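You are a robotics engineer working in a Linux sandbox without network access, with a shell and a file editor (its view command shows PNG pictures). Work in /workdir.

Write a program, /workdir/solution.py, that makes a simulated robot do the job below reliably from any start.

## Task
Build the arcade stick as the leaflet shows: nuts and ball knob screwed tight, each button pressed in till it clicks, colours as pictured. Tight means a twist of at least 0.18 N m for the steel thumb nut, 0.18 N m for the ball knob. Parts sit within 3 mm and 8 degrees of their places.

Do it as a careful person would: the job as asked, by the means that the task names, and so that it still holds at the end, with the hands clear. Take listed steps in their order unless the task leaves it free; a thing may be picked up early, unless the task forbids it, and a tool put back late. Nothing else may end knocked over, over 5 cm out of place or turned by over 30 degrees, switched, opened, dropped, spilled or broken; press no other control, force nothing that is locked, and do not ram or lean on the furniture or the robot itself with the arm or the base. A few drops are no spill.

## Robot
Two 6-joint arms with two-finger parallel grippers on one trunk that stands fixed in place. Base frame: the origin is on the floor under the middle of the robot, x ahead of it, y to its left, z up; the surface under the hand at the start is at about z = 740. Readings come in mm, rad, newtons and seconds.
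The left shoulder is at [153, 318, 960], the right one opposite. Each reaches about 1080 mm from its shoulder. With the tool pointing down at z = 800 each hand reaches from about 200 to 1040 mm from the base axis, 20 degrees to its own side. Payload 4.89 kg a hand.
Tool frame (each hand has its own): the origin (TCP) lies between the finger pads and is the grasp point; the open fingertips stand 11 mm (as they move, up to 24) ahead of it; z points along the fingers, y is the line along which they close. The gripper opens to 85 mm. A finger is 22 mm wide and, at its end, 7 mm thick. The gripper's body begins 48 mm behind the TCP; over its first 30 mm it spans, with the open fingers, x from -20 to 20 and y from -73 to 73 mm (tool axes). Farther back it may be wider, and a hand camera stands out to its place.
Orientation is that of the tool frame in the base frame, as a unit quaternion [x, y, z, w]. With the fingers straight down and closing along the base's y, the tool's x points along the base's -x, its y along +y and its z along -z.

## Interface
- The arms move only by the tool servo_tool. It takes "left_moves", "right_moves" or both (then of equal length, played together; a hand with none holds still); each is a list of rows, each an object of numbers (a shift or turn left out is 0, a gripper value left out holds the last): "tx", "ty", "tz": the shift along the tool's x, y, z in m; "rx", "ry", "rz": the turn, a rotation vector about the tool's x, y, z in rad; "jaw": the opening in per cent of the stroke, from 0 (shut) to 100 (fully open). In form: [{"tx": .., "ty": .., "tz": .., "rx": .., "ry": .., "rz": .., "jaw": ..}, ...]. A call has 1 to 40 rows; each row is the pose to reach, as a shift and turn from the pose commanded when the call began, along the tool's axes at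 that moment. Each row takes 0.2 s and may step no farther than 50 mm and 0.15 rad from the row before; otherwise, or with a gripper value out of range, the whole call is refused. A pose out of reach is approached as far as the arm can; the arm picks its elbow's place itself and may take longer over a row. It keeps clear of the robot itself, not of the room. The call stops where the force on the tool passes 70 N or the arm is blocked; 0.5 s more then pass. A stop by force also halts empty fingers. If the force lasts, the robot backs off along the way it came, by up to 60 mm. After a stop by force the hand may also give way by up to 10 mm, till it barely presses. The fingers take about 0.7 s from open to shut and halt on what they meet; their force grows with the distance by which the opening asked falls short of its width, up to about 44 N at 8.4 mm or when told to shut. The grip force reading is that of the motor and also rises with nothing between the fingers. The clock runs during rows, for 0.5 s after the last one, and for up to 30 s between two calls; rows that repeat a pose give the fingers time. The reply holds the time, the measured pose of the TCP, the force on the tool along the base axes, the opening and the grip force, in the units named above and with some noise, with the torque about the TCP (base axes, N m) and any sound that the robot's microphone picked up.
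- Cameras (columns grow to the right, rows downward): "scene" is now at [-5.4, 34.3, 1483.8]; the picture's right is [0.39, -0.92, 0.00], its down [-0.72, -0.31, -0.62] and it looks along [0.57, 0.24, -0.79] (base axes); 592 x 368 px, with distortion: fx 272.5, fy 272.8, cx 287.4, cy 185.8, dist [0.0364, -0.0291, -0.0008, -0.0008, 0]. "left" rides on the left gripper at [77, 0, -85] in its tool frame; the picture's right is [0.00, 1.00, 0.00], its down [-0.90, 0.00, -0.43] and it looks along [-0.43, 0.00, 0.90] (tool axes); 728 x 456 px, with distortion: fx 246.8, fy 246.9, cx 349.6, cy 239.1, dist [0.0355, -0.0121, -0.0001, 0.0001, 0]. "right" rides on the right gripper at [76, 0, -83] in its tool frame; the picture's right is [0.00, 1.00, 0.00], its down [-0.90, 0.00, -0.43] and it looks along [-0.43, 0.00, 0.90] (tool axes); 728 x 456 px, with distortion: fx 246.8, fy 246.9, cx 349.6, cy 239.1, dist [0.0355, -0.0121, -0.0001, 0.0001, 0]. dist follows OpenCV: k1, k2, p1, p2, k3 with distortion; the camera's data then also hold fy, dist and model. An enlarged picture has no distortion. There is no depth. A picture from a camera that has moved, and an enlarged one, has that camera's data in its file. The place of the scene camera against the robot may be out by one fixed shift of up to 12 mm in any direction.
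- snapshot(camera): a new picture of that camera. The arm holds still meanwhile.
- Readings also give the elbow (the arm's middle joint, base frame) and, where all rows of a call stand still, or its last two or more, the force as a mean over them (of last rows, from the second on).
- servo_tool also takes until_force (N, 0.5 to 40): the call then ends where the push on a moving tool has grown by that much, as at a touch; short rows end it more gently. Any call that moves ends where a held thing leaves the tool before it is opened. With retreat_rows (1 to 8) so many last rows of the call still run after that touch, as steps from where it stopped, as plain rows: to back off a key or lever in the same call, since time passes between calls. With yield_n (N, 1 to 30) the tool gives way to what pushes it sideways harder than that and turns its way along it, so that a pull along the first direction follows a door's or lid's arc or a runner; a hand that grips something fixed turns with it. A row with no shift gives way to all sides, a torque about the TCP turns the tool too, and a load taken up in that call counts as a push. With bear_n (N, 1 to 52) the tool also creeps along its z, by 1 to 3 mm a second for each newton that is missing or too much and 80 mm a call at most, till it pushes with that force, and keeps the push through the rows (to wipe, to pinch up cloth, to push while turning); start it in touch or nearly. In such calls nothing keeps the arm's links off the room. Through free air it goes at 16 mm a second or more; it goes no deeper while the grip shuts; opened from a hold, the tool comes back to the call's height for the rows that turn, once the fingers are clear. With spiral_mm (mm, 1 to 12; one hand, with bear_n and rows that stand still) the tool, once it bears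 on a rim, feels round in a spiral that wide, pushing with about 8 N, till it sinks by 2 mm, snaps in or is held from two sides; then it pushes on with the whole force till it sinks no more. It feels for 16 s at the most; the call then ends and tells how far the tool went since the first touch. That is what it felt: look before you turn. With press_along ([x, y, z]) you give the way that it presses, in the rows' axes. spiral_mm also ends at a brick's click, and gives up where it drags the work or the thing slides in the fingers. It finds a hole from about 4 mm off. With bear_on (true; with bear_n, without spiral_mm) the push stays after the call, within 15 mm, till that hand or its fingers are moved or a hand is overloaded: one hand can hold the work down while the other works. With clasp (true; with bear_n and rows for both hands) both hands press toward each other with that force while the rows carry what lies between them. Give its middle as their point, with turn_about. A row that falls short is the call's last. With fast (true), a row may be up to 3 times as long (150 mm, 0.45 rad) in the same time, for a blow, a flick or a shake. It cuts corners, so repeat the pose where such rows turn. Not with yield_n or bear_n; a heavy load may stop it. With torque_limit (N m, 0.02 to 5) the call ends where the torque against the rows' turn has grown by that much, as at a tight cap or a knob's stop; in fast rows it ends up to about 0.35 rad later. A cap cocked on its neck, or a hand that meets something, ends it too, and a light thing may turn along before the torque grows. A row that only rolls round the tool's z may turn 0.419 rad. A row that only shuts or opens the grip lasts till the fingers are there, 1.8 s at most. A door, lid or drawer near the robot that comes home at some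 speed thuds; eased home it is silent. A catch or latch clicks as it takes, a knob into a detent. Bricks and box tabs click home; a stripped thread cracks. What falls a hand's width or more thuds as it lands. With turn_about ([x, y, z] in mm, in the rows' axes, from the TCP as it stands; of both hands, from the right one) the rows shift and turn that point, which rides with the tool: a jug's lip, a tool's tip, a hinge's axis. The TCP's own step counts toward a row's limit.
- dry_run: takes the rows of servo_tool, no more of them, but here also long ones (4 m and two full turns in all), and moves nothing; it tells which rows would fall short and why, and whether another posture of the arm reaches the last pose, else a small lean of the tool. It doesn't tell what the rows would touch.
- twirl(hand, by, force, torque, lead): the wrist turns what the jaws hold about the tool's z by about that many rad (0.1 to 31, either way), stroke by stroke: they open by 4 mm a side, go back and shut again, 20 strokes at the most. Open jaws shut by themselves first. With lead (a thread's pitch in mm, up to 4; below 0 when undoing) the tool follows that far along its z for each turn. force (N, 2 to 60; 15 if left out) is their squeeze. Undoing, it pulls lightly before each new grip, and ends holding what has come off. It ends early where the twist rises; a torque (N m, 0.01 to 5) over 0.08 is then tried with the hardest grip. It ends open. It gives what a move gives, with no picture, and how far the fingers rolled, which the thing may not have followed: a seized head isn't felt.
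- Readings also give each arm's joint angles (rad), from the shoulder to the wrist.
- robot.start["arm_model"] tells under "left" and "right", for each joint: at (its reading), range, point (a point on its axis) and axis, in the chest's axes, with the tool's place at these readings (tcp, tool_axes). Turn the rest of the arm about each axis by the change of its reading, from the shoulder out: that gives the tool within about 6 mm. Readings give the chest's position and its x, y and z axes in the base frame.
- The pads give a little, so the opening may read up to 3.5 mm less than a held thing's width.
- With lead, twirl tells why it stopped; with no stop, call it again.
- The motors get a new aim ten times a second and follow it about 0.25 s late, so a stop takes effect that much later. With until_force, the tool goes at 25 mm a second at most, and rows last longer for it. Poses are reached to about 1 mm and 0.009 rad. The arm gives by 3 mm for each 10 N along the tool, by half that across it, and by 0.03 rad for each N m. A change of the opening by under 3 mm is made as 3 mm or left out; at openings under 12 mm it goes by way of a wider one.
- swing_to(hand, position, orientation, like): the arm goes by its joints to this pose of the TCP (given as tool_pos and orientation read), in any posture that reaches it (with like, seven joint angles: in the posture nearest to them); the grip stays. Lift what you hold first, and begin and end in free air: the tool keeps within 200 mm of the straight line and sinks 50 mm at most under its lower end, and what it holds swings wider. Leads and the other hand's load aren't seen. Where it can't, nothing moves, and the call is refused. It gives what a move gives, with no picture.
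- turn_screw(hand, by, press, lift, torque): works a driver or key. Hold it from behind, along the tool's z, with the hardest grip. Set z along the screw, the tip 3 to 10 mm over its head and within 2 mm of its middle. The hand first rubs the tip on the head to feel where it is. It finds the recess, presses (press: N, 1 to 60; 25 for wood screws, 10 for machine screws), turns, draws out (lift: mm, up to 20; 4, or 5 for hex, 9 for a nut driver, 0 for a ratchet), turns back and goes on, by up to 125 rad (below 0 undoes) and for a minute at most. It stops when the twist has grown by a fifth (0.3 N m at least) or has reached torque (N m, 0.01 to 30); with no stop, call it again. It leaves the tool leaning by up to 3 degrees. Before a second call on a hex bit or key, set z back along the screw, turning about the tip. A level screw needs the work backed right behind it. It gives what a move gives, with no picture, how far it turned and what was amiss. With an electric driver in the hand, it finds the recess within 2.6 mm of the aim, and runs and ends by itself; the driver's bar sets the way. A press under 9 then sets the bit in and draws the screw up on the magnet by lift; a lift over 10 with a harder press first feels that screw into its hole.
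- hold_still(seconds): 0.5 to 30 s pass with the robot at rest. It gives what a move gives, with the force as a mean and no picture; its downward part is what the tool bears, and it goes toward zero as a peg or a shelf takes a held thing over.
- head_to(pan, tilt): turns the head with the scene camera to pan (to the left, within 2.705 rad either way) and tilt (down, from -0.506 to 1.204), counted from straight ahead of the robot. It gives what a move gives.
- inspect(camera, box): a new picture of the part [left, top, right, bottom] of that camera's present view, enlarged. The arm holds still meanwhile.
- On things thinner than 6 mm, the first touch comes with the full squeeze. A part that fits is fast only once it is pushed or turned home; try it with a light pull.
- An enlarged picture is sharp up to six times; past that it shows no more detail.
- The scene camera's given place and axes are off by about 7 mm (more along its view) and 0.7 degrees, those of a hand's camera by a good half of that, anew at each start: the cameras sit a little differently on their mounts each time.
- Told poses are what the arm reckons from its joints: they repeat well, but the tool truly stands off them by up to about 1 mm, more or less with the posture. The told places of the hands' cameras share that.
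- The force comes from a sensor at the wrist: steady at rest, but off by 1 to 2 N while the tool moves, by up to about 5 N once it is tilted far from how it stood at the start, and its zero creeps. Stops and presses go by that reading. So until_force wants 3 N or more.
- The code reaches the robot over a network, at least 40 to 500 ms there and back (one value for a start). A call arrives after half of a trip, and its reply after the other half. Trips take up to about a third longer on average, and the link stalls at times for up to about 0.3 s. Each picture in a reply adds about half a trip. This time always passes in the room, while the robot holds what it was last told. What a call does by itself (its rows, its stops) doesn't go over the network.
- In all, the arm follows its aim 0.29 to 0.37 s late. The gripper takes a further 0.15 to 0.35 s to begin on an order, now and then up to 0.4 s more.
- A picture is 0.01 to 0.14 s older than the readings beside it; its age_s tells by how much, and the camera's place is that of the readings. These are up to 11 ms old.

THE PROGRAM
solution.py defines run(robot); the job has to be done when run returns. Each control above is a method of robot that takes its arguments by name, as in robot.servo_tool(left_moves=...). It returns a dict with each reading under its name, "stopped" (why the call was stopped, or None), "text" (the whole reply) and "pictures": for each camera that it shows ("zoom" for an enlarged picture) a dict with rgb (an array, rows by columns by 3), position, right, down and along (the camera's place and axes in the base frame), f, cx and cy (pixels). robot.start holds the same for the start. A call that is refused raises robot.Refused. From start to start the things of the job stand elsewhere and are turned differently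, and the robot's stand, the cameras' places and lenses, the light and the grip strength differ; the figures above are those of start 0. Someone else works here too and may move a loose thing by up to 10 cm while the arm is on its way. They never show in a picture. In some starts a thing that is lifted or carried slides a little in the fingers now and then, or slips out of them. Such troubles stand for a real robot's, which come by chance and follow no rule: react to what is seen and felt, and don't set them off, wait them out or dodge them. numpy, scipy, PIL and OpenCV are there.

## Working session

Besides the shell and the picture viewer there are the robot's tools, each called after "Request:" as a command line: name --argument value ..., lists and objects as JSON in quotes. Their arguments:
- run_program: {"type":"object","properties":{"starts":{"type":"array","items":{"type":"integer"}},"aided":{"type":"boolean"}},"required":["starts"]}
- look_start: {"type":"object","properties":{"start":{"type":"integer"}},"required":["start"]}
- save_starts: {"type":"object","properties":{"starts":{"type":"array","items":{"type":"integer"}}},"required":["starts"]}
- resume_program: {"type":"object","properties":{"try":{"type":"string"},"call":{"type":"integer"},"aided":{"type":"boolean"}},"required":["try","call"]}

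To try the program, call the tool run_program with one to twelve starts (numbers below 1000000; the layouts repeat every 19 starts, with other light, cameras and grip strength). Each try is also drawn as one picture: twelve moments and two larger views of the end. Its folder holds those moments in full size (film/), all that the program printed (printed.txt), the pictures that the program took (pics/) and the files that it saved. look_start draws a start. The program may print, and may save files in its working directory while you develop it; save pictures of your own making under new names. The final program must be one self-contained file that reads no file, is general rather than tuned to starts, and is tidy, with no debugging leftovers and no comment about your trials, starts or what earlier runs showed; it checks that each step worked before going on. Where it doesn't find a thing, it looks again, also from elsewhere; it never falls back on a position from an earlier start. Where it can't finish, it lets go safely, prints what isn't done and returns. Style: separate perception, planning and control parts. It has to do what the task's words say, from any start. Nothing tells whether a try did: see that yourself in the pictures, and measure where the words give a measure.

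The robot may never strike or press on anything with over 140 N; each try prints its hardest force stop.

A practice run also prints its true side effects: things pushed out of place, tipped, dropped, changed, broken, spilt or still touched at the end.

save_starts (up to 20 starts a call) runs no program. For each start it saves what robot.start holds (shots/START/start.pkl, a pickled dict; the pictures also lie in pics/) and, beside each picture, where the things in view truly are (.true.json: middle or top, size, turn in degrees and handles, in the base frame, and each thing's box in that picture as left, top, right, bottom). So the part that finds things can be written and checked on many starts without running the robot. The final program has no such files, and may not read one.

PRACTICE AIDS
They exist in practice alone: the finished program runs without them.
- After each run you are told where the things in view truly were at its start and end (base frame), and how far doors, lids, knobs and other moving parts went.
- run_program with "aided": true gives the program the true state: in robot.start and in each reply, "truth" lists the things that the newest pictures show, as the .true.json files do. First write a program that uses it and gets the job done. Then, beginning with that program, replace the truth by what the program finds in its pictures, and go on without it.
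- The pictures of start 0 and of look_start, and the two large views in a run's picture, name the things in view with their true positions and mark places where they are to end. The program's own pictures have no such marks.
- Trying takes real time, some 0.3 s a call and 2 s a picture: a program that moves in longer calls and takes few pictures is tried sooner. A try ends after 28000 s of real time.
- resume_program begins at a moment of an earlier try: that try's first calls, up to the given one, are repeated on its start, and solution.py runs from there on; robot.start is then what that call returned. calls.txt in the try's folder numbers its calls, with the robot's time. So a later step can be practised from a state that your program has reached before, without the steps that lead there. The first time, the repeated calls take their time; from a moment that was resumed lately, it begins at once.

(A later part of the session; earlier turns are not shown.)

View /workdir/tmp/a.png

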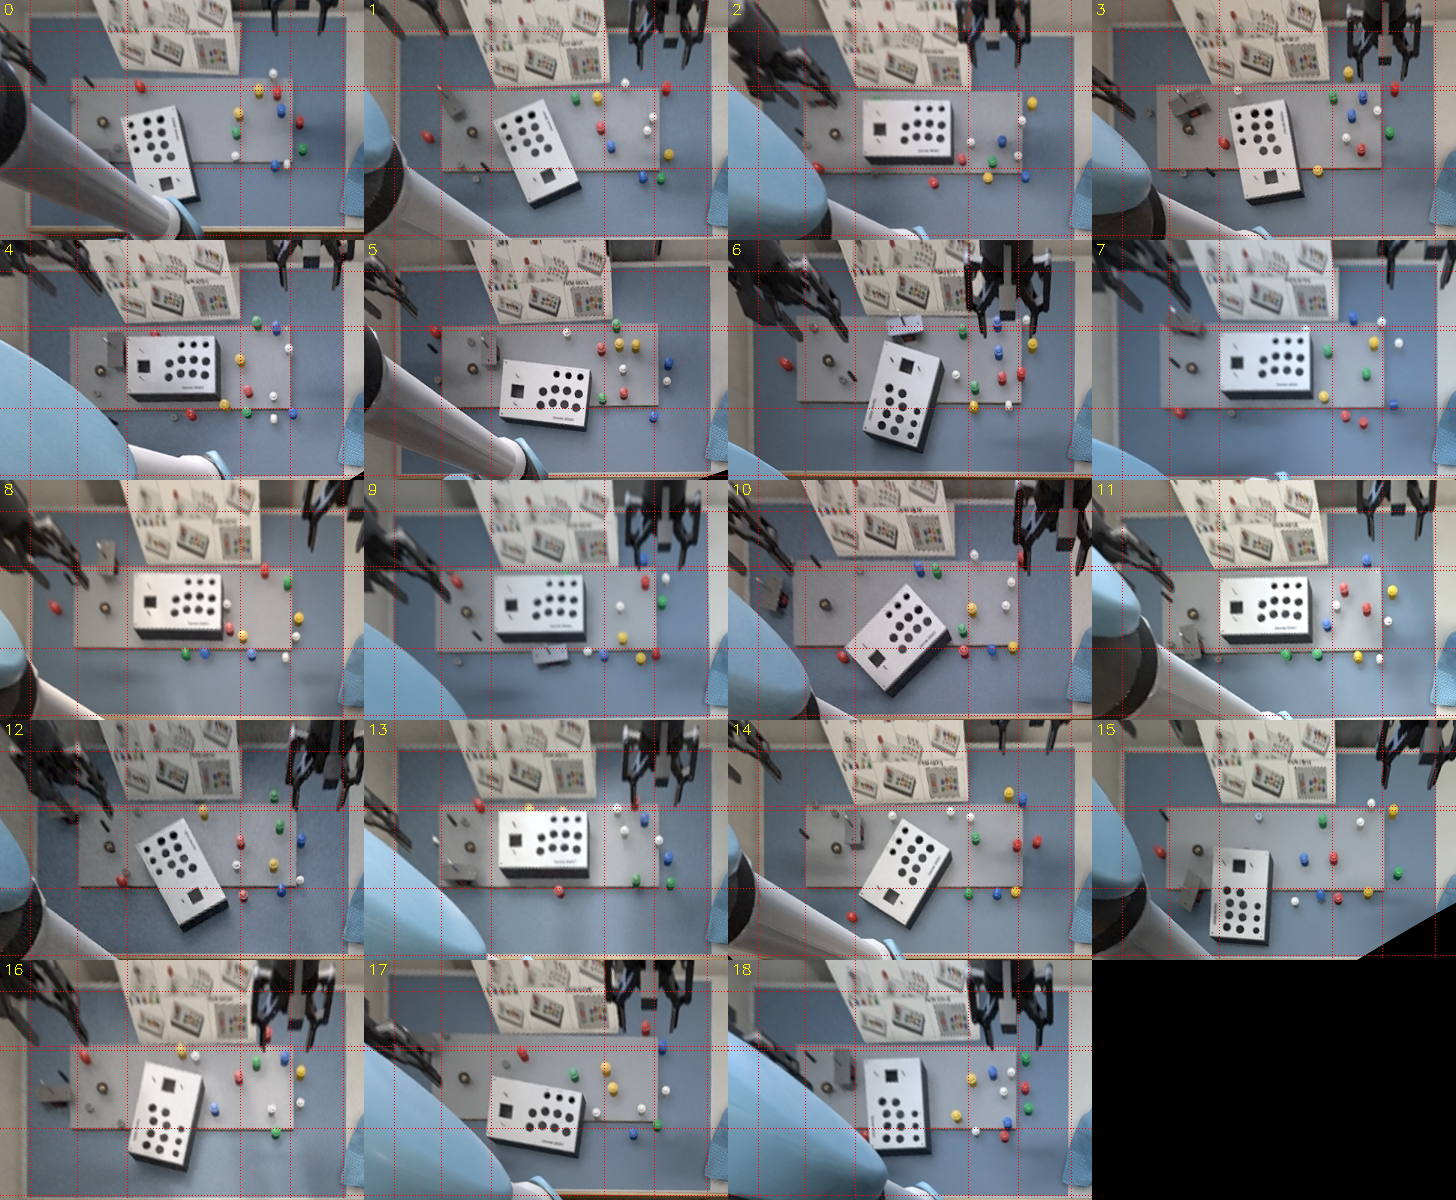

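View /workdir/tmp/b.png

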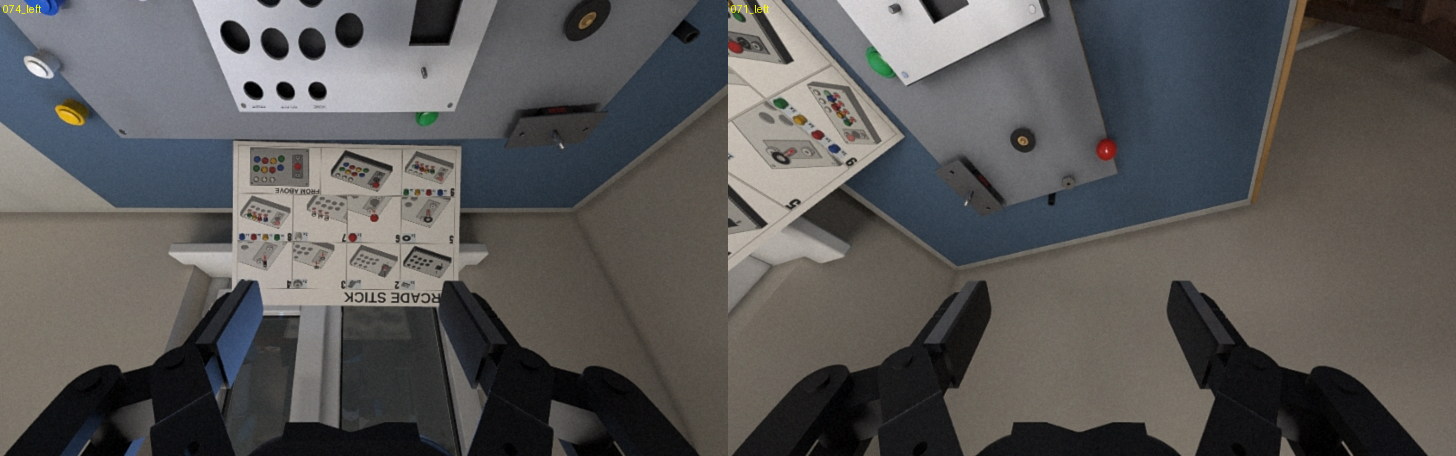

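```bash
cd /workdir; ls -la; nproc; free -g
```

```text
total 80
drwxr-xr-x  9 agent agent  4096 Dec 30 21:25 .
drwxr-xr-x 22 root  root   4096 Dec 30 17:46 ..
-rw-r--r--  1 agent agent  1167 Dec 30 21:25 dev.py
drwxr-xr-x  2 agent agent  4096 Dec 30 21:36 exp
-rw-r--r--  1 agent agent   824 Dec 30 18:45 mont.py
drwxr-xr-x  2 agent agent  4096 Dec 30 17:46 pics
drwxr-xr-x 14 agent agent  4096 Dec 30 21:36 runs
drwxr-xr-x 21 agent agent  4096 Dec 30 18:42 shots
-rw-r--r--  1 agent agent 24743 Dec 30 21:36 solution.py
drwxr-xr-x  2 agent agent  4096 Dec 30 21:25 src
drwxr-xr-x  3 agent agent  4096 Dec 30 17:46 start0
drwxr-xr-x  2 agent agent  4096 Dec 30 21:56 tmp
-rw-r--r--  1 agent agent   836 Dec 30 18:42 tools_truth.py
2
               total        used        free      shared  buff/cache   available
Mem:               3           0           3           0           0           3
Swap:              0           0           0
```

```bash
cd /workdir; cat src/00_head.py src/10_shapes.py src/20_fit.py; cat dev.py
```

```text
"""Builds the arcade stick that the leaflet shows.

Lengths are in mm, angles in rad, poses are 4x4 matrices in the robot's base frame.
The file has five parts: geometry helpers, the product, perception, planning and control, and the job itself.
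"""
from dataclasses import dataclass, field

import cv2
import numpy as np
from scipy.spatial.transform import Rotation

# ======================================================================================================================
# Geometry helpers
# ======================================================================================================================

EX, EY, UP = np.eye(3)
DEG = np.pi / 180


def unit(v):
    v = np.asarray(v, float)
    return v / np.maximum(np.linalg.norm(v, axis=-1, keepdims=True), 1e-12)


def norm(v):
    return np.linalg.norm(v, axis=-1)


def angle(a, b):
    return float(np.arccos(np.clip(unit(a) @ unit(b), -1, 1)))


def turn(rotvec):
    return Rotation.from_rotvec(np.array(rotvec, float)).as_matrix()


def rotvec_of(matrix):
    return Rotation.from_matrix(matrix[:3, :3]).as_rotvec()


def pose(position=(0, 0, 0), rotation=np.eye(3)):
    result = np.eye(4)
    result[:3, :3], result[:3, 3] = rotation, position
    return result


def inverse(frame):
    return pose(-frame[:3, 3] @ frame[:3, :3], frame[:3, :3].T)


def apply(frame, points):
    return np.asarray(points, float) @ frame[:3, :3].T + frame[:3, 3]


def shifted(frame, shift):
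    """The pose moved by a shift given in the base frame."""
    return pose(frame[:3, 3] + shift, frame[:3, :3])


def along(frame, distance):
    """The pose moved along its own z axis."""
    return shifted(frame, frame[:3, 2] * distance)


def turned_about(frame, rotvec, point):
    rotation = turn(rotvec)
    return pose(point + rotation @ (frame[:3, 3] - point), rotation @ frame[:3, :3])


def swing(a, b):
    """Rotation vector of the shortest turn from direction a to direction b."""
    axis = np.cross(a, b)
    if norm(axis) < 1e-9:
        axis = np.cross(a, EX if abs(a[0]) < 0.9 else EY)
    return unit(axis) * angle(a, b)


def heading(yaw, tilt=np.pi / 2):
    """The direction that leans by tilt from the vertical towards yaw."""
    return np.array([np.sin(tilt) * np.cos(yaw), np.sin(tilt) * np.sin(yaw), np.cos(tilt)])


def yaw_of(frame):
    return float(np.arctan2(frame[1, 0], frame[0, 0]))


def box_corners(low, high):
    return np.array([[x, y, z] for x in (low[0], high[0]) for y in (low[1], high[1]) for z in (low[2], high[2])], float)


# ======================================================================================================================
# The product: shapes of the parts and their places
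# ======================================================================================================================

def circle(radius, centre, count=32):
    """Points and tangents of a level circle, running anticlockwise."""
    a = (np.arange(count) + 0.5) * 2 * np.pi / count
    radial = np.stack([np.cos(a), np.sin(a), 0 * a], 1)
    return radial * radius + centre, np.cross(UP, radial)


def segment(start, end, spacing):
    start, end = np.array(start, float), np.array(end, float)
    count = max(1, int(round(norm(end - start) / spacing)))
    share = (np.arange(count)[:, None] + 0.5) / count
    return start + share * (end - start), np.tile(unit(end - start), (count, 1))


def rectangle(half_x, half_y, centre, spacing):
    corners = np.array([[-half_x, -half_y, 0], [half_x, -half_y, 0], [half_x, half_y, 0], [-half_x, half_y, 0]]) + centre
    return joined([segment(corners[i], corners[(i + 1) % 4], spacing) for i in range(4)])


def joined(curves):
    return np.vstack([c[0] for c in curves]), np.vstack([c[1] for c in curves])


def behind_box(points, eye, low, high):
    """Which points are hidden from the eye by an axis-parallel box."""
    ray = eye - points
    ray[np.abs(ray) < 1e-9] = 1e-9
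    a, b = (np.asarray(low) - points) / ray, (np.asarray(high) - points) / ray
    enter, leave = np.minimum(a, b).max(1), np.maximum(a, b).min(1)
    return (enter < leave) & (leave > 0) & (enter < 1)


class Turned:
    """A solid of revolution, given by its (radius, height) profile from the foot up, and the circles that show as edges."""

    RAY_STEPS = np.array([0.7, 1.4, 2.2, 3.2, 4.5, 6, 8, 10.5, 13, 16, 19, 22, 25, 28, 32])

    def __init__(self, profile, edges, bore=0.0, spacing=2.0):
        self.profile = np.array(profile, float)
        self.radius, self.height, self.bore, self.spacing = self.profile[:, 0].max(), self.profile[-1, 1], bore, spacing
        self.middle = np.array([0, 0, self.height / 2])
        self.edges = joined([circle(r, [0, 0, z], max(12, int(2 * np.pi * r / spacing))) for r, z in edges])
        self.rings = [circle(r, [0, 0, z], 24)[0] for r, z in self.profile]
        self.hull = np.vstack(self.rings)

    def hides(self, points, eye):
        samples = points[:, None] + unit(eye - points)[:, None] * self.RAY_STEPS[:, None]
        r, z = np.hypot(samples[..., 0], samples[..., 1]), samples[..., 2]
        wall = np.interp(z, self.profile[:, 1] + np.arange(len(self.profile)) * 1e-4, self.profile[:, 0])
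        return ((z > 0.05) & (z < self.height - 0.05) & (r < wall - 0.05) & (r > self.bore + 0.05)).any(1)

    def flanks(self, eye):
        """The lines along which the view grazes the side walls."""
        lines, distance, bearing = [], max(np.hypot(eye[0], eye[1]), 1e-6), np.arctan2(eye[1], eye[0])
        for (r0, z0), (r1, z1) in zip(self.profile[:-1], self.profile[1:]):
            if z1 - z0 < self.spacing:
                continue
            cosine = (r0 + (r1 - r0) * (eye[2] - z0) / (z1 - z0)) / distance
            if abs(cosine) < 0.7:
                for side in (-1, 1):
                    radial = heading(bearing + side * np.arccos(cosine))
                    lines.append(segment(radial * r0 + UP * z0, radial * r1 + UP * z1, self.spacing))
        return lines

    def outline(self, eye):
        points, tangents = joined([self.edges] + self.flanks(eye))
        seen = ~self.hides(points, eye)
        return points[seen], tangents[seen]

    def pieces(self):
        """Convex point sets that together make the solid."""
        return [np.vstack(pair) for pair in zip(self.rings[:-1], self.rings[1:])]


class Ball(Turned):
    """A sphere with a flat foot and a threaded hole in it."""

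    def __init__(self, radius, height, hole):
        z = height * (1 - np.cos(np.linspace(0.35, np.pi, 12))) / 2
        z[0] = 0
        super().__init__(np.stack([np.sqrt(np.maximum(radius ** 2 - (z - height + radius) ** 2, 0)), z], 1), [(hole, 0)])
        self.radius, self.hole, self.middle = radius, hole, np.array([0, 0, height - radius])

    def outline(self, eye):
        distance = norm(eye - self.middle)
        depth = self.radius ** 2 / distance
        points, tangents = circle(np.sqrt(self.radius ** 2 - depth ** 2), [0, 0, depth], 64)
        rotation = turn(swing(UP, unit(eye - self.middle)))
        points, tangents = points @ rotation.T + self.middle, tangents @ rotation.T
        round_part = points[:, 2] > 0
        curves = [(points[round_part], tangents[round_part])]
        if -unit(eye)[2] > 0.25:
            curves.append(circle(self.hole, [0, 0, 0], 20))
        return joined(curves)


class LeverUnit:
    """A switch box under a plate with two stud holes, and the shaft on top. The plate's long side runs along y."""

    BOX, BOX_HEIGHT, HALF_WIDTH, HALF_LENGTH, PLATE_TOP, HOLE_PITCH, HOLE = 21.5, 28.0, 27.0, 60.0, 32.0, 46.0, 3.6
    shaft = Turned([(4.9, 0), (4.9, 30), (3, 30), (3, 39), (2.2, 40)], [(4.9, 0), (4.9, 30), (2.2, 40)])
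    height = PLATE_TOP + shaft.height
    radius = float(np.hypot(HALF_WIDTH, HALF_LENGTH))
    middle = np.array([0, 0, PLATE_TOP - 2])

    def __init__(self):
        top = np.array([0, 0, self.PLATE_TOP])
        holes = [circle(self.HOLE, top + side * self.HOLE_PITCH * EY, 16) for side in (-1, 1)]
        self.edges = joined([rectangle(self.HALF_WIDTH, self.HALF_LENGTH, top, 4)] + holes)
        self.lower_edges = rectangle(self.HALF_WIDTH, self.HALF_LENGTH, [0, 0, self.BOX_HEIGHT], 8)
        self.plate = ([-self.HALF_WIDTH, -self.HALF_LENGTH, self.BOX_HEIGHT], [self.HALF_WIDTH, self.HALF_LENGTH, self.PLATE_TOP])
        self.box = ([-self.BOX, -self.BOX, 0], [self.BOX, self.BOX, self.BOX_HEIGHT])
        self.hull = np.vstack(self.pieces())

    def outline(self, eye):
        top = UP * self.PLATE_TOP
        shaft_points, shaft_tangents = self.shaft.outline(eye - top)
        points, tangents = joined([self.edges, self.lower_edges, (shaft_points + top, shaft_tangents)])
        seen = ~behind_box(points, eye, np.add(self.plate[0], 0.1), np.add(self.plate[1], -0.1))
        return points[seen], tangents[seen]

    def pieces(self):
        return [box_corners(*self.plate), box_corners(*self.box), self.shaft.hull + UP * self.PLATE_TOP]


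def button_shape(rim):
    body, cap = rim - 1.8, rim - 4.2
    return Turned([(body - 1.5, 0), (body, 1.5), (body, 20), (rim, 20), (rim, 22.7), (rim - 1.3, 23.5), (cap, 23.5), (cap, 27.2),
                   (cap - 2, 28.5), (0, 29)],
                  [(body, 1.5), (rim, 20), (rim, 22.7), (cap, 23.5), (cap, 27.2)])


LEVER = LeverUnit()
NUT = Turned([(8, 0), (8, 4), (12.6, 4), (12.6, 15)], [(12.6, 4), (12.6, 15), (3.7, 15), (3.7, 0), (8, 0)], bore=3.7, spacing=1.1)
SLEEVE = Turned([(7.25, 0), (7.25, 29.5)], [(7.25, 0), (7.25, 29.5), (5.2, 29.5), (5.2, 0)], bore=5.2, spacing=1.3)
WASHER = Turned([(20, 0), (20, 3)], [(20, 0), (20, 3), (8, 3), (8, 0)], bore=8)
BALL = Ball(17.5, 32.2, 3.0)
BIG_BUTTON, SMALL_BUTTON = button_shape(16.5), button_shape(13.5)

# ======================================================================================================================
# Perception: pictures and the fitting of shapes to their edges
# ======================================================================================================================

def fingertip(opening):
    """How far the fingertips stand ahead of the TCP."""
    return float(np.interp(opening, [0, 20, 30, 45, 60, 85], [24.2, 24.2, 23.6, 22, 19, 11]))


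def finger_boxes(opening):
    """The pads, finger backs and knuckles as boxes in the tool frame."""
    tip, half = fingertip(opening), opening / 2
    boxes = []
    for width, inner, outer, back, front in ((11, 0, 7.3, 37.5, 0), (7.5, 7, 13.5, 38, 6), (14, 0, 33, 58, 37)):
        boxes.append(([-width, half + inner, tip - back], [width, half + outer, tip - front]))
        boxes.append(([-width, -half - outer, tip - back], [width, -half - inner, tip - front]))
    return boxes


def told_camera(picture):
    u, _, vt = np.linalg.svd(np.stack([picture["right"], picture["down"], picture["along"]], 1))
    return pose(picture["position"], u @ vt)


class View:
    """An undistorted picture of a hand camera, with the poses of camera and tool."""

    def __init__(self, picture, mount, fix, opening):
        self.told = told_camera(picture)
        self.tool, self.camera, self.opening = self.told @ inverse(mount), self.told @ fix, opening
        self.rgb, self.f, self.centre = picture["rgb"], float(picture["f"]), np.array([picture["cx"], picture["cy"]], float)
        self.size = np.array(self.rgb.shape[1::-1])
        self.tensors = {}

    @property
    def eye(self):
        return self.camera[:3, 3]

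    def project(self, points):
        local = (points - self.eye) @ self.camera[:3, :3]
        return local[..., :2] / np.maximum(local[..., 2:], 1e-3) * self.f + self.centre

    def ray(self, pixels):
        flat = (np.asarray(pixels, float) - self.centre) / self.f
        return unit(np.concatenate([flat, np.ones_like(flat[..., :1])], -1) @ self.camera[:3, :3].T)

    def on_level(self, pixels, z):
        ray = self.ray(pixels)
        return self.eye + ray * ((z - self.eye[2]) / np.minimum(ray[..., 2:], -1e-3))

    def pixel_size(self, point):
        return float((point - self.eye) @ self.camera[:3, 2]) / self.f

    def shows(self, points, margin=3):
        """Which points lie inside the picture and are not hidden by the fingers."""
        pixels = self.project(points)
        seen = ((pixels > margin) & (pixels < self.size - 1 - margin)).all(1)
        to_tool = inverse(self.tool)
        local, eye = apply(to_tool, points), apply(to_tool, self.eye)
        for low, high in finger_boxes(self.opening):
            seen &= ~behind_box(local, eye, np.add(low, -0.4), np.add(high, 0.4))
        return seen

    def tensor(self, blur):
        """The structure tensor of the colour gradient, and the gradient of the grain, at a blur given in pixels."""
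        blur = float(2 ** (np.round(2 * np.log2(np.clip(blur, 1.0, 6))) / 2))
        if blur not in self.tensors:
            image = cv2.GaussianBlur(np.sqrt(self.rgb.astype(np.float32) + 8), (0, 0), blur)
            gx, gy = (cv2.Sobel(image, cv2.CV_32F, dx, 1 - dx, scale=blur / 8) for dx in (1, 0))
            tensor = np.dstack([(gx * gx).sum(2), (gx * gy).sum(2), (gy * gy).sum(2)])
            self.tensors[blur] = tensor, float(np.median(np.sqrt(tensor[::4, ::4, 0] + tensor[::4, ::4, 2])))
        return self.tensors[blur]

    def edge_profiles(self, points, tangents, offsets, blur):
        """For each point of an outline: the way across it, and the strength of like-running edges at offsets that way."""
        across = unit(np.cross(tangents, points - self.eye))
        pixels = self.project(points[:, None] + across[:, None] * offsets[:, None]).astype(np.float32)
        tensor, grain = self.tensor(blur)
        j = cv2.remap(tensor, pixels[..., 0], pixels[..., 1], cv2.INTER_LINEAR)
        way = unit(self.project(points + 0.1 * tangents) - self.project(points))
        c, s = way[:, :1], way[:, 1:]
        lengthwise = np.maximum(j[..., 0] * c * c + 2 * j[..., 1] * c * s + j[..., 2] * s * s, 0)
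        crosswise = np.maximum(j[..., 0] + j[..., 2] - lengthwise, 0)
        return across, np.maximum(np.sqrt(crosswise) - 1.3 * np.sqrt(lengthwise), 0) / (1.5 * grain + 0.04)


def visible_outline(shape, frame, view):
    points, tangents = shape.outline(apply(inverse(frame), view.eye))
    points, tangents = apply(frame, points), tangents @ frame[:3, :3].T
    seen = view.shows(points)
    return points[seen], tangents[seen]


def match_edges(shape, frame, view, reach):
    """Outline points, the way across the outline, the offset of the likeliest edge within reach, and trust in it."""
    points, tangents = visible_outline(shape, frame, view)
    if len(points) < 4:
        return np.zeros((0, 3)), np.zeros((0, 3)), np.zeros(0), np.zeros(0)
    pixel = view.pixel_size(points.mean(0))
    reach = max(reach, 2 * pixel)
    offsets = np.linspace(-reach, reach, 21)
    across, strength = view.edge_profiles(points, tangents, offsets, max(reach / 7, 0.16) / pixel)
    before, middle, after = strength[:, :-2], strength[:, 1:-1], strength[:, 2:]
    merit = ((middle >= before) & (middle > after)) * middle / (middle + 2) * np.exp(-(offsets[1:-1] / reach) ** 2 * 1.5)
    rows, best = np.arange(len(points)), merit.argmax(1)
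    a, b, c = before[rows, best], middle[rows, best], after[rows, best]
    offset = offsets[best + 1] + (offsets[1] - offsets[0]) * np.clip(0.5 * (a - c) / (a - 2 * b + c - 1e-9), -0.5, 0.5)
    return points, across, offset, (merit[rows, best] > 0) * b * b / (b * b + 1)


def support_of(shape, frame, views, slack=0.35):
    """How much of the outline lies on edges of the pictures, from 0 to 1."""
    scores = []
    for view in views:
        points, _, offset, trust = match_edges(shape, frame, view, 2.5 * slack)
        if len(points):
            scores.append(trust * np.exp(-0.5 * (offset / max(slack, 0.8 * view.pixel_size(points.mean(0)))) ** 2))
    return float(np.concatenate(scores).mean()) if scores else 0.0


def fit(shape, frame, views, reaches=(3, 2, 1.2, 0.7), shift_spread=(20, 20, 20), turn_spread=(0.5, 0.5, 0.5), axes=np.eye(3)):
    """Moves a shape till its outline lies on the pictures' edges.

    The spreads tell how far, along and about the given axes, the shape may be from its first pose.
    """
    first, centre = frame, apply(frame, shape.middle)
    stiffness = np.zeros((6, 6))
    stiffness[:3, :3] = axes @ np.diag(1 / np.square(shift_spread)) @ axes.T
    stiffness[3:, 3:] = axes @ np.diag(1 / np.square(turn_spread)) @ axes.T
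    for reach in reaches:
        for _ in range(2):
            points, across, offset, trust = (np.concatenate(c) for c in zip(*[match_edges(shape, frame, v, reach) for v in views]))
            if len(points) < 10:
                return frame
            middle = apply(frame, shape.middle)
            slope = np.hstack([across, np.cross(points - middle, across)])
            drift = np.concatenate([middle - centre, rotvec_of(frame @ inverse(first))])
            step = np.zeros(6)
            for tolerance in (0.6, 0.35, 0.25):
                weight = trust / (1 + ((offset - slope @ step) / (tolerance * reach)) ** 2) ** 2 / (0.6 * reach) ** 2
                step = np.linalg.solve(slope.T * weight @ slope + stiffness, slope.T @ (weight * offset) - stiffness @ drift)
            frame = shifted(turned_about(frame, step[3:], middle), step[:3])
    return frame


import glob,pickle,sys,time
import numpy as np
np.set_printoptions(precision=2,suppress=True,linewidth=170)
for _f in sorted(glob.glob('/workdir/src/*.py')): exec(compile(open(_f).read(),_f,'exec'))
def overlay(view,items,crop=None):
    im=(255*(view.rgb/255.)**0.7).astype('u1').copy()
    for shape,frame in items:
        P,_=visible_outline(shape,frame,view)
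        for q in view.project(P): cv2.circle(im,tuple(int(round(x*4)) for x in q),5,(255,0,255),-1,cv2.LINE_AA,2)
    return im
def sheet(ims,out='/workdir/tmp/a.png',cols=3,w=500):
    h=int(w*456/728); cells=[]
    for im in ims:
        s=min(w/im.shape[1],h/im.shape[0]); r=cv2.resize(im,(int(im.shape[1]*s),int(im.shape[0]*s)),interpolation=cv2.INTER_AREA)
        c=np.zeros((h,w,3),'u1'); c[:r.shape[0],:r.shape[1]]=r if r.ndim==3 else r[...,None]; cells.append(c)
    while len(cells)%cols: cells.append(cells[0]*0)
    cv2.imwrite(out,np.vstack([np.hstack(cells[i:i+cols]) for i in range(0,len(cells),cols)])[...,::-1])
def label(im,text,at=(4,20),s=0.6):
    cv2.putText(im,text,(int(at[0]),int(at[1])),0,s,(0,0,0),3); cv2.putText(im,text,(int(at[0]),int(at[1])),0,s,(255,255,0),1); return im
```

```bash
cd /workdir; cat exp/base2.py; cat tmp/ba.py; cat tmp/h.py; cat tools_truth.py; ls runs runs/*
```

```text
import numpy as np, cv2, pickle, time
from scipy.spatial.transform import Rotation as Rot
np.set_printoptions(precision=2,suppress=True,linewidth=160)
DOWN=np.diag([-1.,1,-1])
def ori(yaw=0,pitch=0,roll=0):
    "pitch>0: fingers lean forward (away from the camera side), degrees"
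    return Rot.from_euler('z',yaw,degrees=True).as_matrix()@Rot.from_euler('y',-pitch,degrees=True).as_matrix()@Rot.from_euler('x',roll,degrees=True).as_matrix()@DOWN
CAM_P=np.array([76.5,0,-84]); CAM_A=unit([-0.43,0,0.9])
def proj(p,X):
    d=np.asarray(X,float)-p['position']
    z=d@p['along']; return np.array([p['cx']+p['f']*(d@p['right'])/z,p['cy']+p['f']*(d@p['down'])/z]),z
LOG=[]
class Arm:
    def __init__(s,robot,name):
        s.robot=robot; s.name=name; s.take(robot.start)
    def take(s,r):
        if s.name+'_tool_pos' in r:
            s.r=r; s.p=np.array(r[s.name+'_tool_pos'],float); s.R=Rot.from_quat(r[s.name+'_orientation']).as_matrix()
            s.w=r[s.name+'_grip_width']; s.F=np.array(r[s.name+'_wrist_force']); s.T=np.array(r[s.name+'_ft_torque']); s.q=np.array(r[s.name+'_joint angles'])
        return r
    def rows(s,p,R,jaw=None,step=40,astep=0.14):
        t=s.R.T@(np.asarray(p,float)-s.p); rv=Rot.from_matrix(s.R.T@R).as_rotvec()
        n=int(max(1,np.ceil(np.linalg.norm(t)/step),np.ceil(np.linalg.norm(rv)/astep)))
        out=[]
        for i in range(1,n+1):
            a=t*i/n/1000; b=rv*i/n
            d=dict(tx=a[0],ty=a[1],tz=a[2],rx=b[0],ry=b[1],rz=b[2])
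            if jaw is not None: d['jaw']=jaw/85*100
            out.append({k:float(v) for k,v in d.items()})
        return out
    def servo(s,rows,**kw):
        return s.take(s.robot.servo_tool(**{s.name+'_moves':rows},**kw))
    def move(s,p,R=None,jaw=None,step=40,hold=0,**kw):
        R=s.R if R is None else R
        rows=s.rows(p,R,jaw,step)
        r=s.servo(rows+[rows[-1]]*hold,**kw)
        return r
    def jaw(s,w):
        return s.servo([{'jaw':float(w/85*100)}])
    def swing(s,p,R):
        return s.take(s.robot.swing_to(hand=s.name,position=[float(x) for x in p],orientation=[float(x) for x in Rot.from_matrix(R).as_quat()]))
    def aim(s,X,R,dist):
        return np.asarray(X,float)-R@CAM_A*dist-R@CAM_P
    def log(s,r,tag):
        for k,p in r['pictures'].items():
            LOG.append(dict(tag=tag,hand=s.name,pic=p,p=s.p.copy(),R=s.R.copy(),q=s.q.copy(),w=s.w,truth=r.get('truth')))
            return p
    def snap(s,tag=''):
        return s.log(s.robot.snapshot(camera=s.name),tag)
    def zoom(s,X,half,tag=''):
        c=s.p+s.R@CAM_P; d=s.R.T@(np.asarray(X,float)-c)
        al=d@CAM_A; dn=d@unit([-0.9,0,-0.43]); P=s.robot.start['pictures'].get(s.name) or dict(cx=355,cy=235,f=247)
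        u=P['cx']+P['f']*d[1]/al; v=P['cy']+P['f']*dn/al; h=max(38,P['f']*half/al); w=h*1.6
        u=np.clip(u,w,728-w); v=np.clip(v,h,456-h)
        return s.log(s.robot.inspect(camera=s.name,box=[int(u-w),int(v-h),int(u+w),int(v+h)]),tag)
    def show(s,tag,r=None):
        r=r or s.r
        extra=[l for l in r['text'].split('\n') if not l.startswith(('left_','right_','chest','head','clock','left joints'))]
        print(tag,'t',r.get('clock'),'p',s.p,'F',s.F,'T',s.T,'w',s.w,'ff',r.get(s.name+'_finger_force'),'stop',str(r['stopped'])[:40],[e for e in extra if not e.startswith('stopped in')])
def save():
    pickle.dump(LOG,open('log.pkl','wb'))
def find(T,name,i=0):
    l=[t for t in T if name in t['name']]
    return l[i] if len(l)>i else None
import pickle,numpy as np,cv2
from scipy.optimize import least_squares
from scipy.spatial.transform import Rotation as Rot
from scipy.ndimage import map_coordinates, gaussian_filter
np.set_printoptions(precision=3,suppress=True,linewidth=160)
L=pickle.load(open('runs/006_start2/log.pkl','rb'))[9:23]
def axes(p):
    U,_,V=np.linalg.svd(np.stack([p['right'],p['down'],p['along']],1)); return U@V
H=np.array([[37,64,12],[78.4,64,12],[119.6,64,12],[-4.4,2,15],[37,14,15],[78.3,14,15],[119.5,8,15],[-8.5,-44.3,15],[32.9,-32.3,15],[74.2,-32.3,15],[115.3,-38.4,15]],float)+[0.5,0,0]
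W=np.array([-115.5,-70.5,-29.5,16, -149,150,-95,95.])
def model(H,W):
    a=np.arange(32)*2*np.pi/32; P=[];N=[]
    for u,v,r in H:
        n=np.stack([np.cos(a),np.sin(a),0*a],1); P.append(n*r+[u,v,0]); N.append(n)
    s=np.linspace(.1,.9,16)
    for (u0,u1,v0,v1),sg in ((W[:4],1),(W[4:],-1)):
        for u,d in((u0,-1),(u1,1)): P.append(np.stack([0*s+u,v0+(v1-v0)*s,0*s],1)); N.append(np.tile([d*sg,0,0.],(16,1)))
        for v,d in((v0,-1),(v1,1)): P.append(np.stack([u0+(u1-u0)*s,0*s+v,0*s],1)); N.append(np.tile([0,d*sg,0.],(16,1)))
    return np.vstack(P),np.vstack(N)
R0=Rot.from_euler('z',-90,degrees=True).as_matrix()
def unpack(x): return x[:6],x[6:12],H+x[12:45].reshape(-1,3),W+x[45:53],x[53],x[54:].reshape(-1,6)
def proj(x,i,P):
    c,k,_,_,df,pv=unpack(x); p=L[i]['pic']
    X=P@(Rot.from_rotvec(c[3:]/100).as_matrix()@R0).T+[611,394,801]+c[:3]
    A=axes(p); pos=p['position']+A@k[:3]+pv[i,:3]; A=Rot.from_rotvec(pv[i,3:]/1000).as_matrix()@A@Rot.from_rotvec(k[3:]/100).as_matrix()
    d=(X-pos)@A; return d[:,:2]/d[:,2:]*p['f']*(1+df/1000)+[p['cx'],p['cy']],d[:,2]/p['f']
G=[gaussian_filter(e['pic']['rgb'].astype(float).mean(2),0.8) for e in L]
for free,FF in ((0.01,0.01),(0.5,0.01),(0.5,5)):
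  x=np.zeros(54+6*len(L))
  for rad in (14,8,4,3):
    P,N=model(*unpack(x)[2:4]); obs=[]
    for i in range(len(L)):
        q,_=proj(x,i,P); t=proj(x,i,P+np.cross(N,[0,0,1.])*.1)[0]-q; n=np.stack([t[:,1],-t[:,0]],1); n/=np.linalg.norm(n,axis=1)[:,None]
        n*=np.sign(((proj(x,i,P+N*.1)[0]-q)*n).sum(1))[:,None]
        s=np.arange(-rad-1,rad+1.1,.5); S=q[:,None]+s[None,:,None]*n[:,None]
        pr=map_coordinates(G[i],[S[...,1],S[...,0]],order=1,cval=np.nan); g=pr[:,2:]-pr[:,:-2]; ok=~np.isnan(g).any(1); g=np.nan_to_num(g)
        j=g[:,1:-1].argmax(1)+1; I=np.arange(len(j)); a,b,c=g[I,j-1],g[I,j],g[I,j+1]
        o=s[j+1]+.25*np.clip((a-c)/(a-2*b+c-1e-9),-2,2); ok&=b>8
        obs.append((ok,q+o[:,None]*n,n))
    def res(x,raw=False):
        P,_=model(*unpack(x)[2:4]); r=[]
        for i,(ok,e,n) in enumerate(obs):
            q,sc=proj(x,i,P[ok]); r.append(((q-e[ok])*n[ok]).sum(1)*sc)
        if raw: return r
        r=np.concatenate(r); r=np.sign(r)*np.sqrt(np.log1p((r/(rad*.06))**2))*rad*.06
        w=unpack(x)[3]
        return np.concatenate([r,x[54:]/free*.3,x[12:53]*(0.01 if rad<10 else 10),[10*(w[4]+w[5]),10*(w[6]+w[7]),x[53]/FF*.3]])
    x=least_squares(res,x,max_nfev=8,method='trf').x
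  c,k,h,w,df,pv=unpack(x); print('free',free,'case',c,'cam',k,'df',df); print('res',np.array([np.median(abs(r)) for r in res(x,True)])); 
  if FF<1 and free>.1: print(h,w); print(pv)
import pickle,numpy as np,cv2
from scipy.optimize import least_squares
from scipy.spatial.transform import Rotation as Rot
from scipy.ndimage import map_coordinates, gaussian_filter
np.set_printoptions(precision=2,suppress=True,linewidth=160)
L=pickle.load(open('runs/006_start2/log.pkl','rb'))
def axes(p): return np.stack([p['right'],p['down'],p['along']],1)
def ortho(p,z,x0,x1,y0,y1,res):
    xs=np.arange(x1,x0,-res); ys=np.arange(y1,y0,-res)
    Y,X=np.meshgrid(ys,xs); d=(np.stack([X,Y,X*0+z],-1)-p['position'])@axes(p)
    a=d[...,0]/d[...,2]; b=d[...,1]/d[...,2]
    if 'dist' in p:
        r2=a*a+b*b; k=1+p['dist'][0]*r2+p['dist'][1]*r2*r2; k[r2>3.2]=100; a=a*k;b=b*k
    a[d[...,2]<0]=99
    im=cv2.remap(p['rgb'],(p['cx']+p['f']*a).astype('f4'),(p['cy']+p['f']*b).astype('f4'),cv2.INTER_LINEAR)
    return im
if __name__=='__main__':
    outs=[]
    for e in L[-4:]:
        im=ortho(e['pic'],740,150,1150,-400,1100,2)
        for x in range(200,1150,100): im[(1150-x)//2,::3]=255; cv2.putText(im,str(x),(0,(1150-x)//2),0,0.4,(255,255,0))
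        for y in range(-300,1100,100): im[::3,(1100-y)//2]=255; cv2.putText(im,str(y),((1100-y)//2,10),0,0.4,(255,255,0))
        outs.append(im)
    cv2.imwrite('tmp/a.png',np.vstack([np.hstack(outs[:2]),np.hstack(outs[2:])])[...,::-1])
    p=L[9]['pic']; im=ortho(p,801,490,730,220,570,0.25); g=cv2.cvtColor(im,cv2.COLOR_RGB2GRAY)
    n,lab,st,c=cv2.connectedComponentsWithStats((g<110).astype('u1'))
    for s,cc in zip(st,c):
        if 100<s[4]<60000: print('u %.1f v %.1f'%(394-(570-cc[0]*.25), 730-cc[1]*.25-611), s[2:4]*.25)
    for e in L[9:23]:
        p=e['pic']; print((p['position']-e['p'])@e['R'], np.degrees(Rot.from_matrix(e['R'].T@axes(p)).as_rotvec()), p['f'])
import json,glob
def things(s):
    out=[]
    for c in ['scene','left','right']:
        for t in json.load(open(f'/workdir/shots/{s}/pics/000_{c}.true.json'))['things']:
            if not any(o['name']==t['name'] and o['centre']==t['centre'] for o in out): out.append(t)
    return out
if __name__=='__main__':
    import pickle
    for s in range(19):
        d=pickle.load(open(f'/workdir/shots/{s}/start.pkl','rb'))
        print('==',s,d['left_tool_pos'],d['right_tool_pos'],d['head pan, tilt'],d['chest position'])
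        for t in things(s):
            print('  ',t['name'][:14],[int(x) for x in t['centre']],int(t['yaw']),t['tilt'], t['size'] if 'case' in t['name'] or 'lever' in t['name'] else '', {k:v for k,v in t.items() if k not in('name','centre','yaw','tilt','size','box','foot_top_z')} or '',end=';')
        print()
runs:
002_start0
003_start2
003_start8
004_start0
005_start15
005_start2
005_start7
005_start8
006_start2
007_start2
008_start2
009_start2

runs/002_start0:
calls.txt
film
film.png
pics
printed.txt
solution.py

runs/003_start2:
calls.txt
film
film.png
pics
printed.txt
solution.py

runs/003_start8:
calls.txt
film
film.png
pics
printed.txt
solution.py

runs/004_start0:
calls.txt
film
film.png
log.pkl
pics
printed.txt
solution.py

runs/005_start15:
calls.txt
film
film.png
log.pkl
pics
printed.txt
solution.py

runs/005_start2:
calls.txt
film
film.png
log.pkl
pics
printed.txt
solution.py

runs/005_start7:
calls.txt
film
film.png
log.pkl
pics
printed.txt
solution.py

runs/005_start8:
calls.txt
film
film.png
log.pkl
pics
printed.txt
solution.py

runs/006_start2:
calls.txt
film
film.png
log.pkl
pics
printed.txt
solution.py

runs/007_start2:
calls.txt
film
film.png
log.pkl
pics
printed.txt
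solution.py

runs/008_start2:
calls.txt
film
film.png
log.pkl
pics
printed.txt
solution.py

runs/009_start2:
calls.txt
film
film.png
log.pkl
pics
printed.txt
solution.py
```

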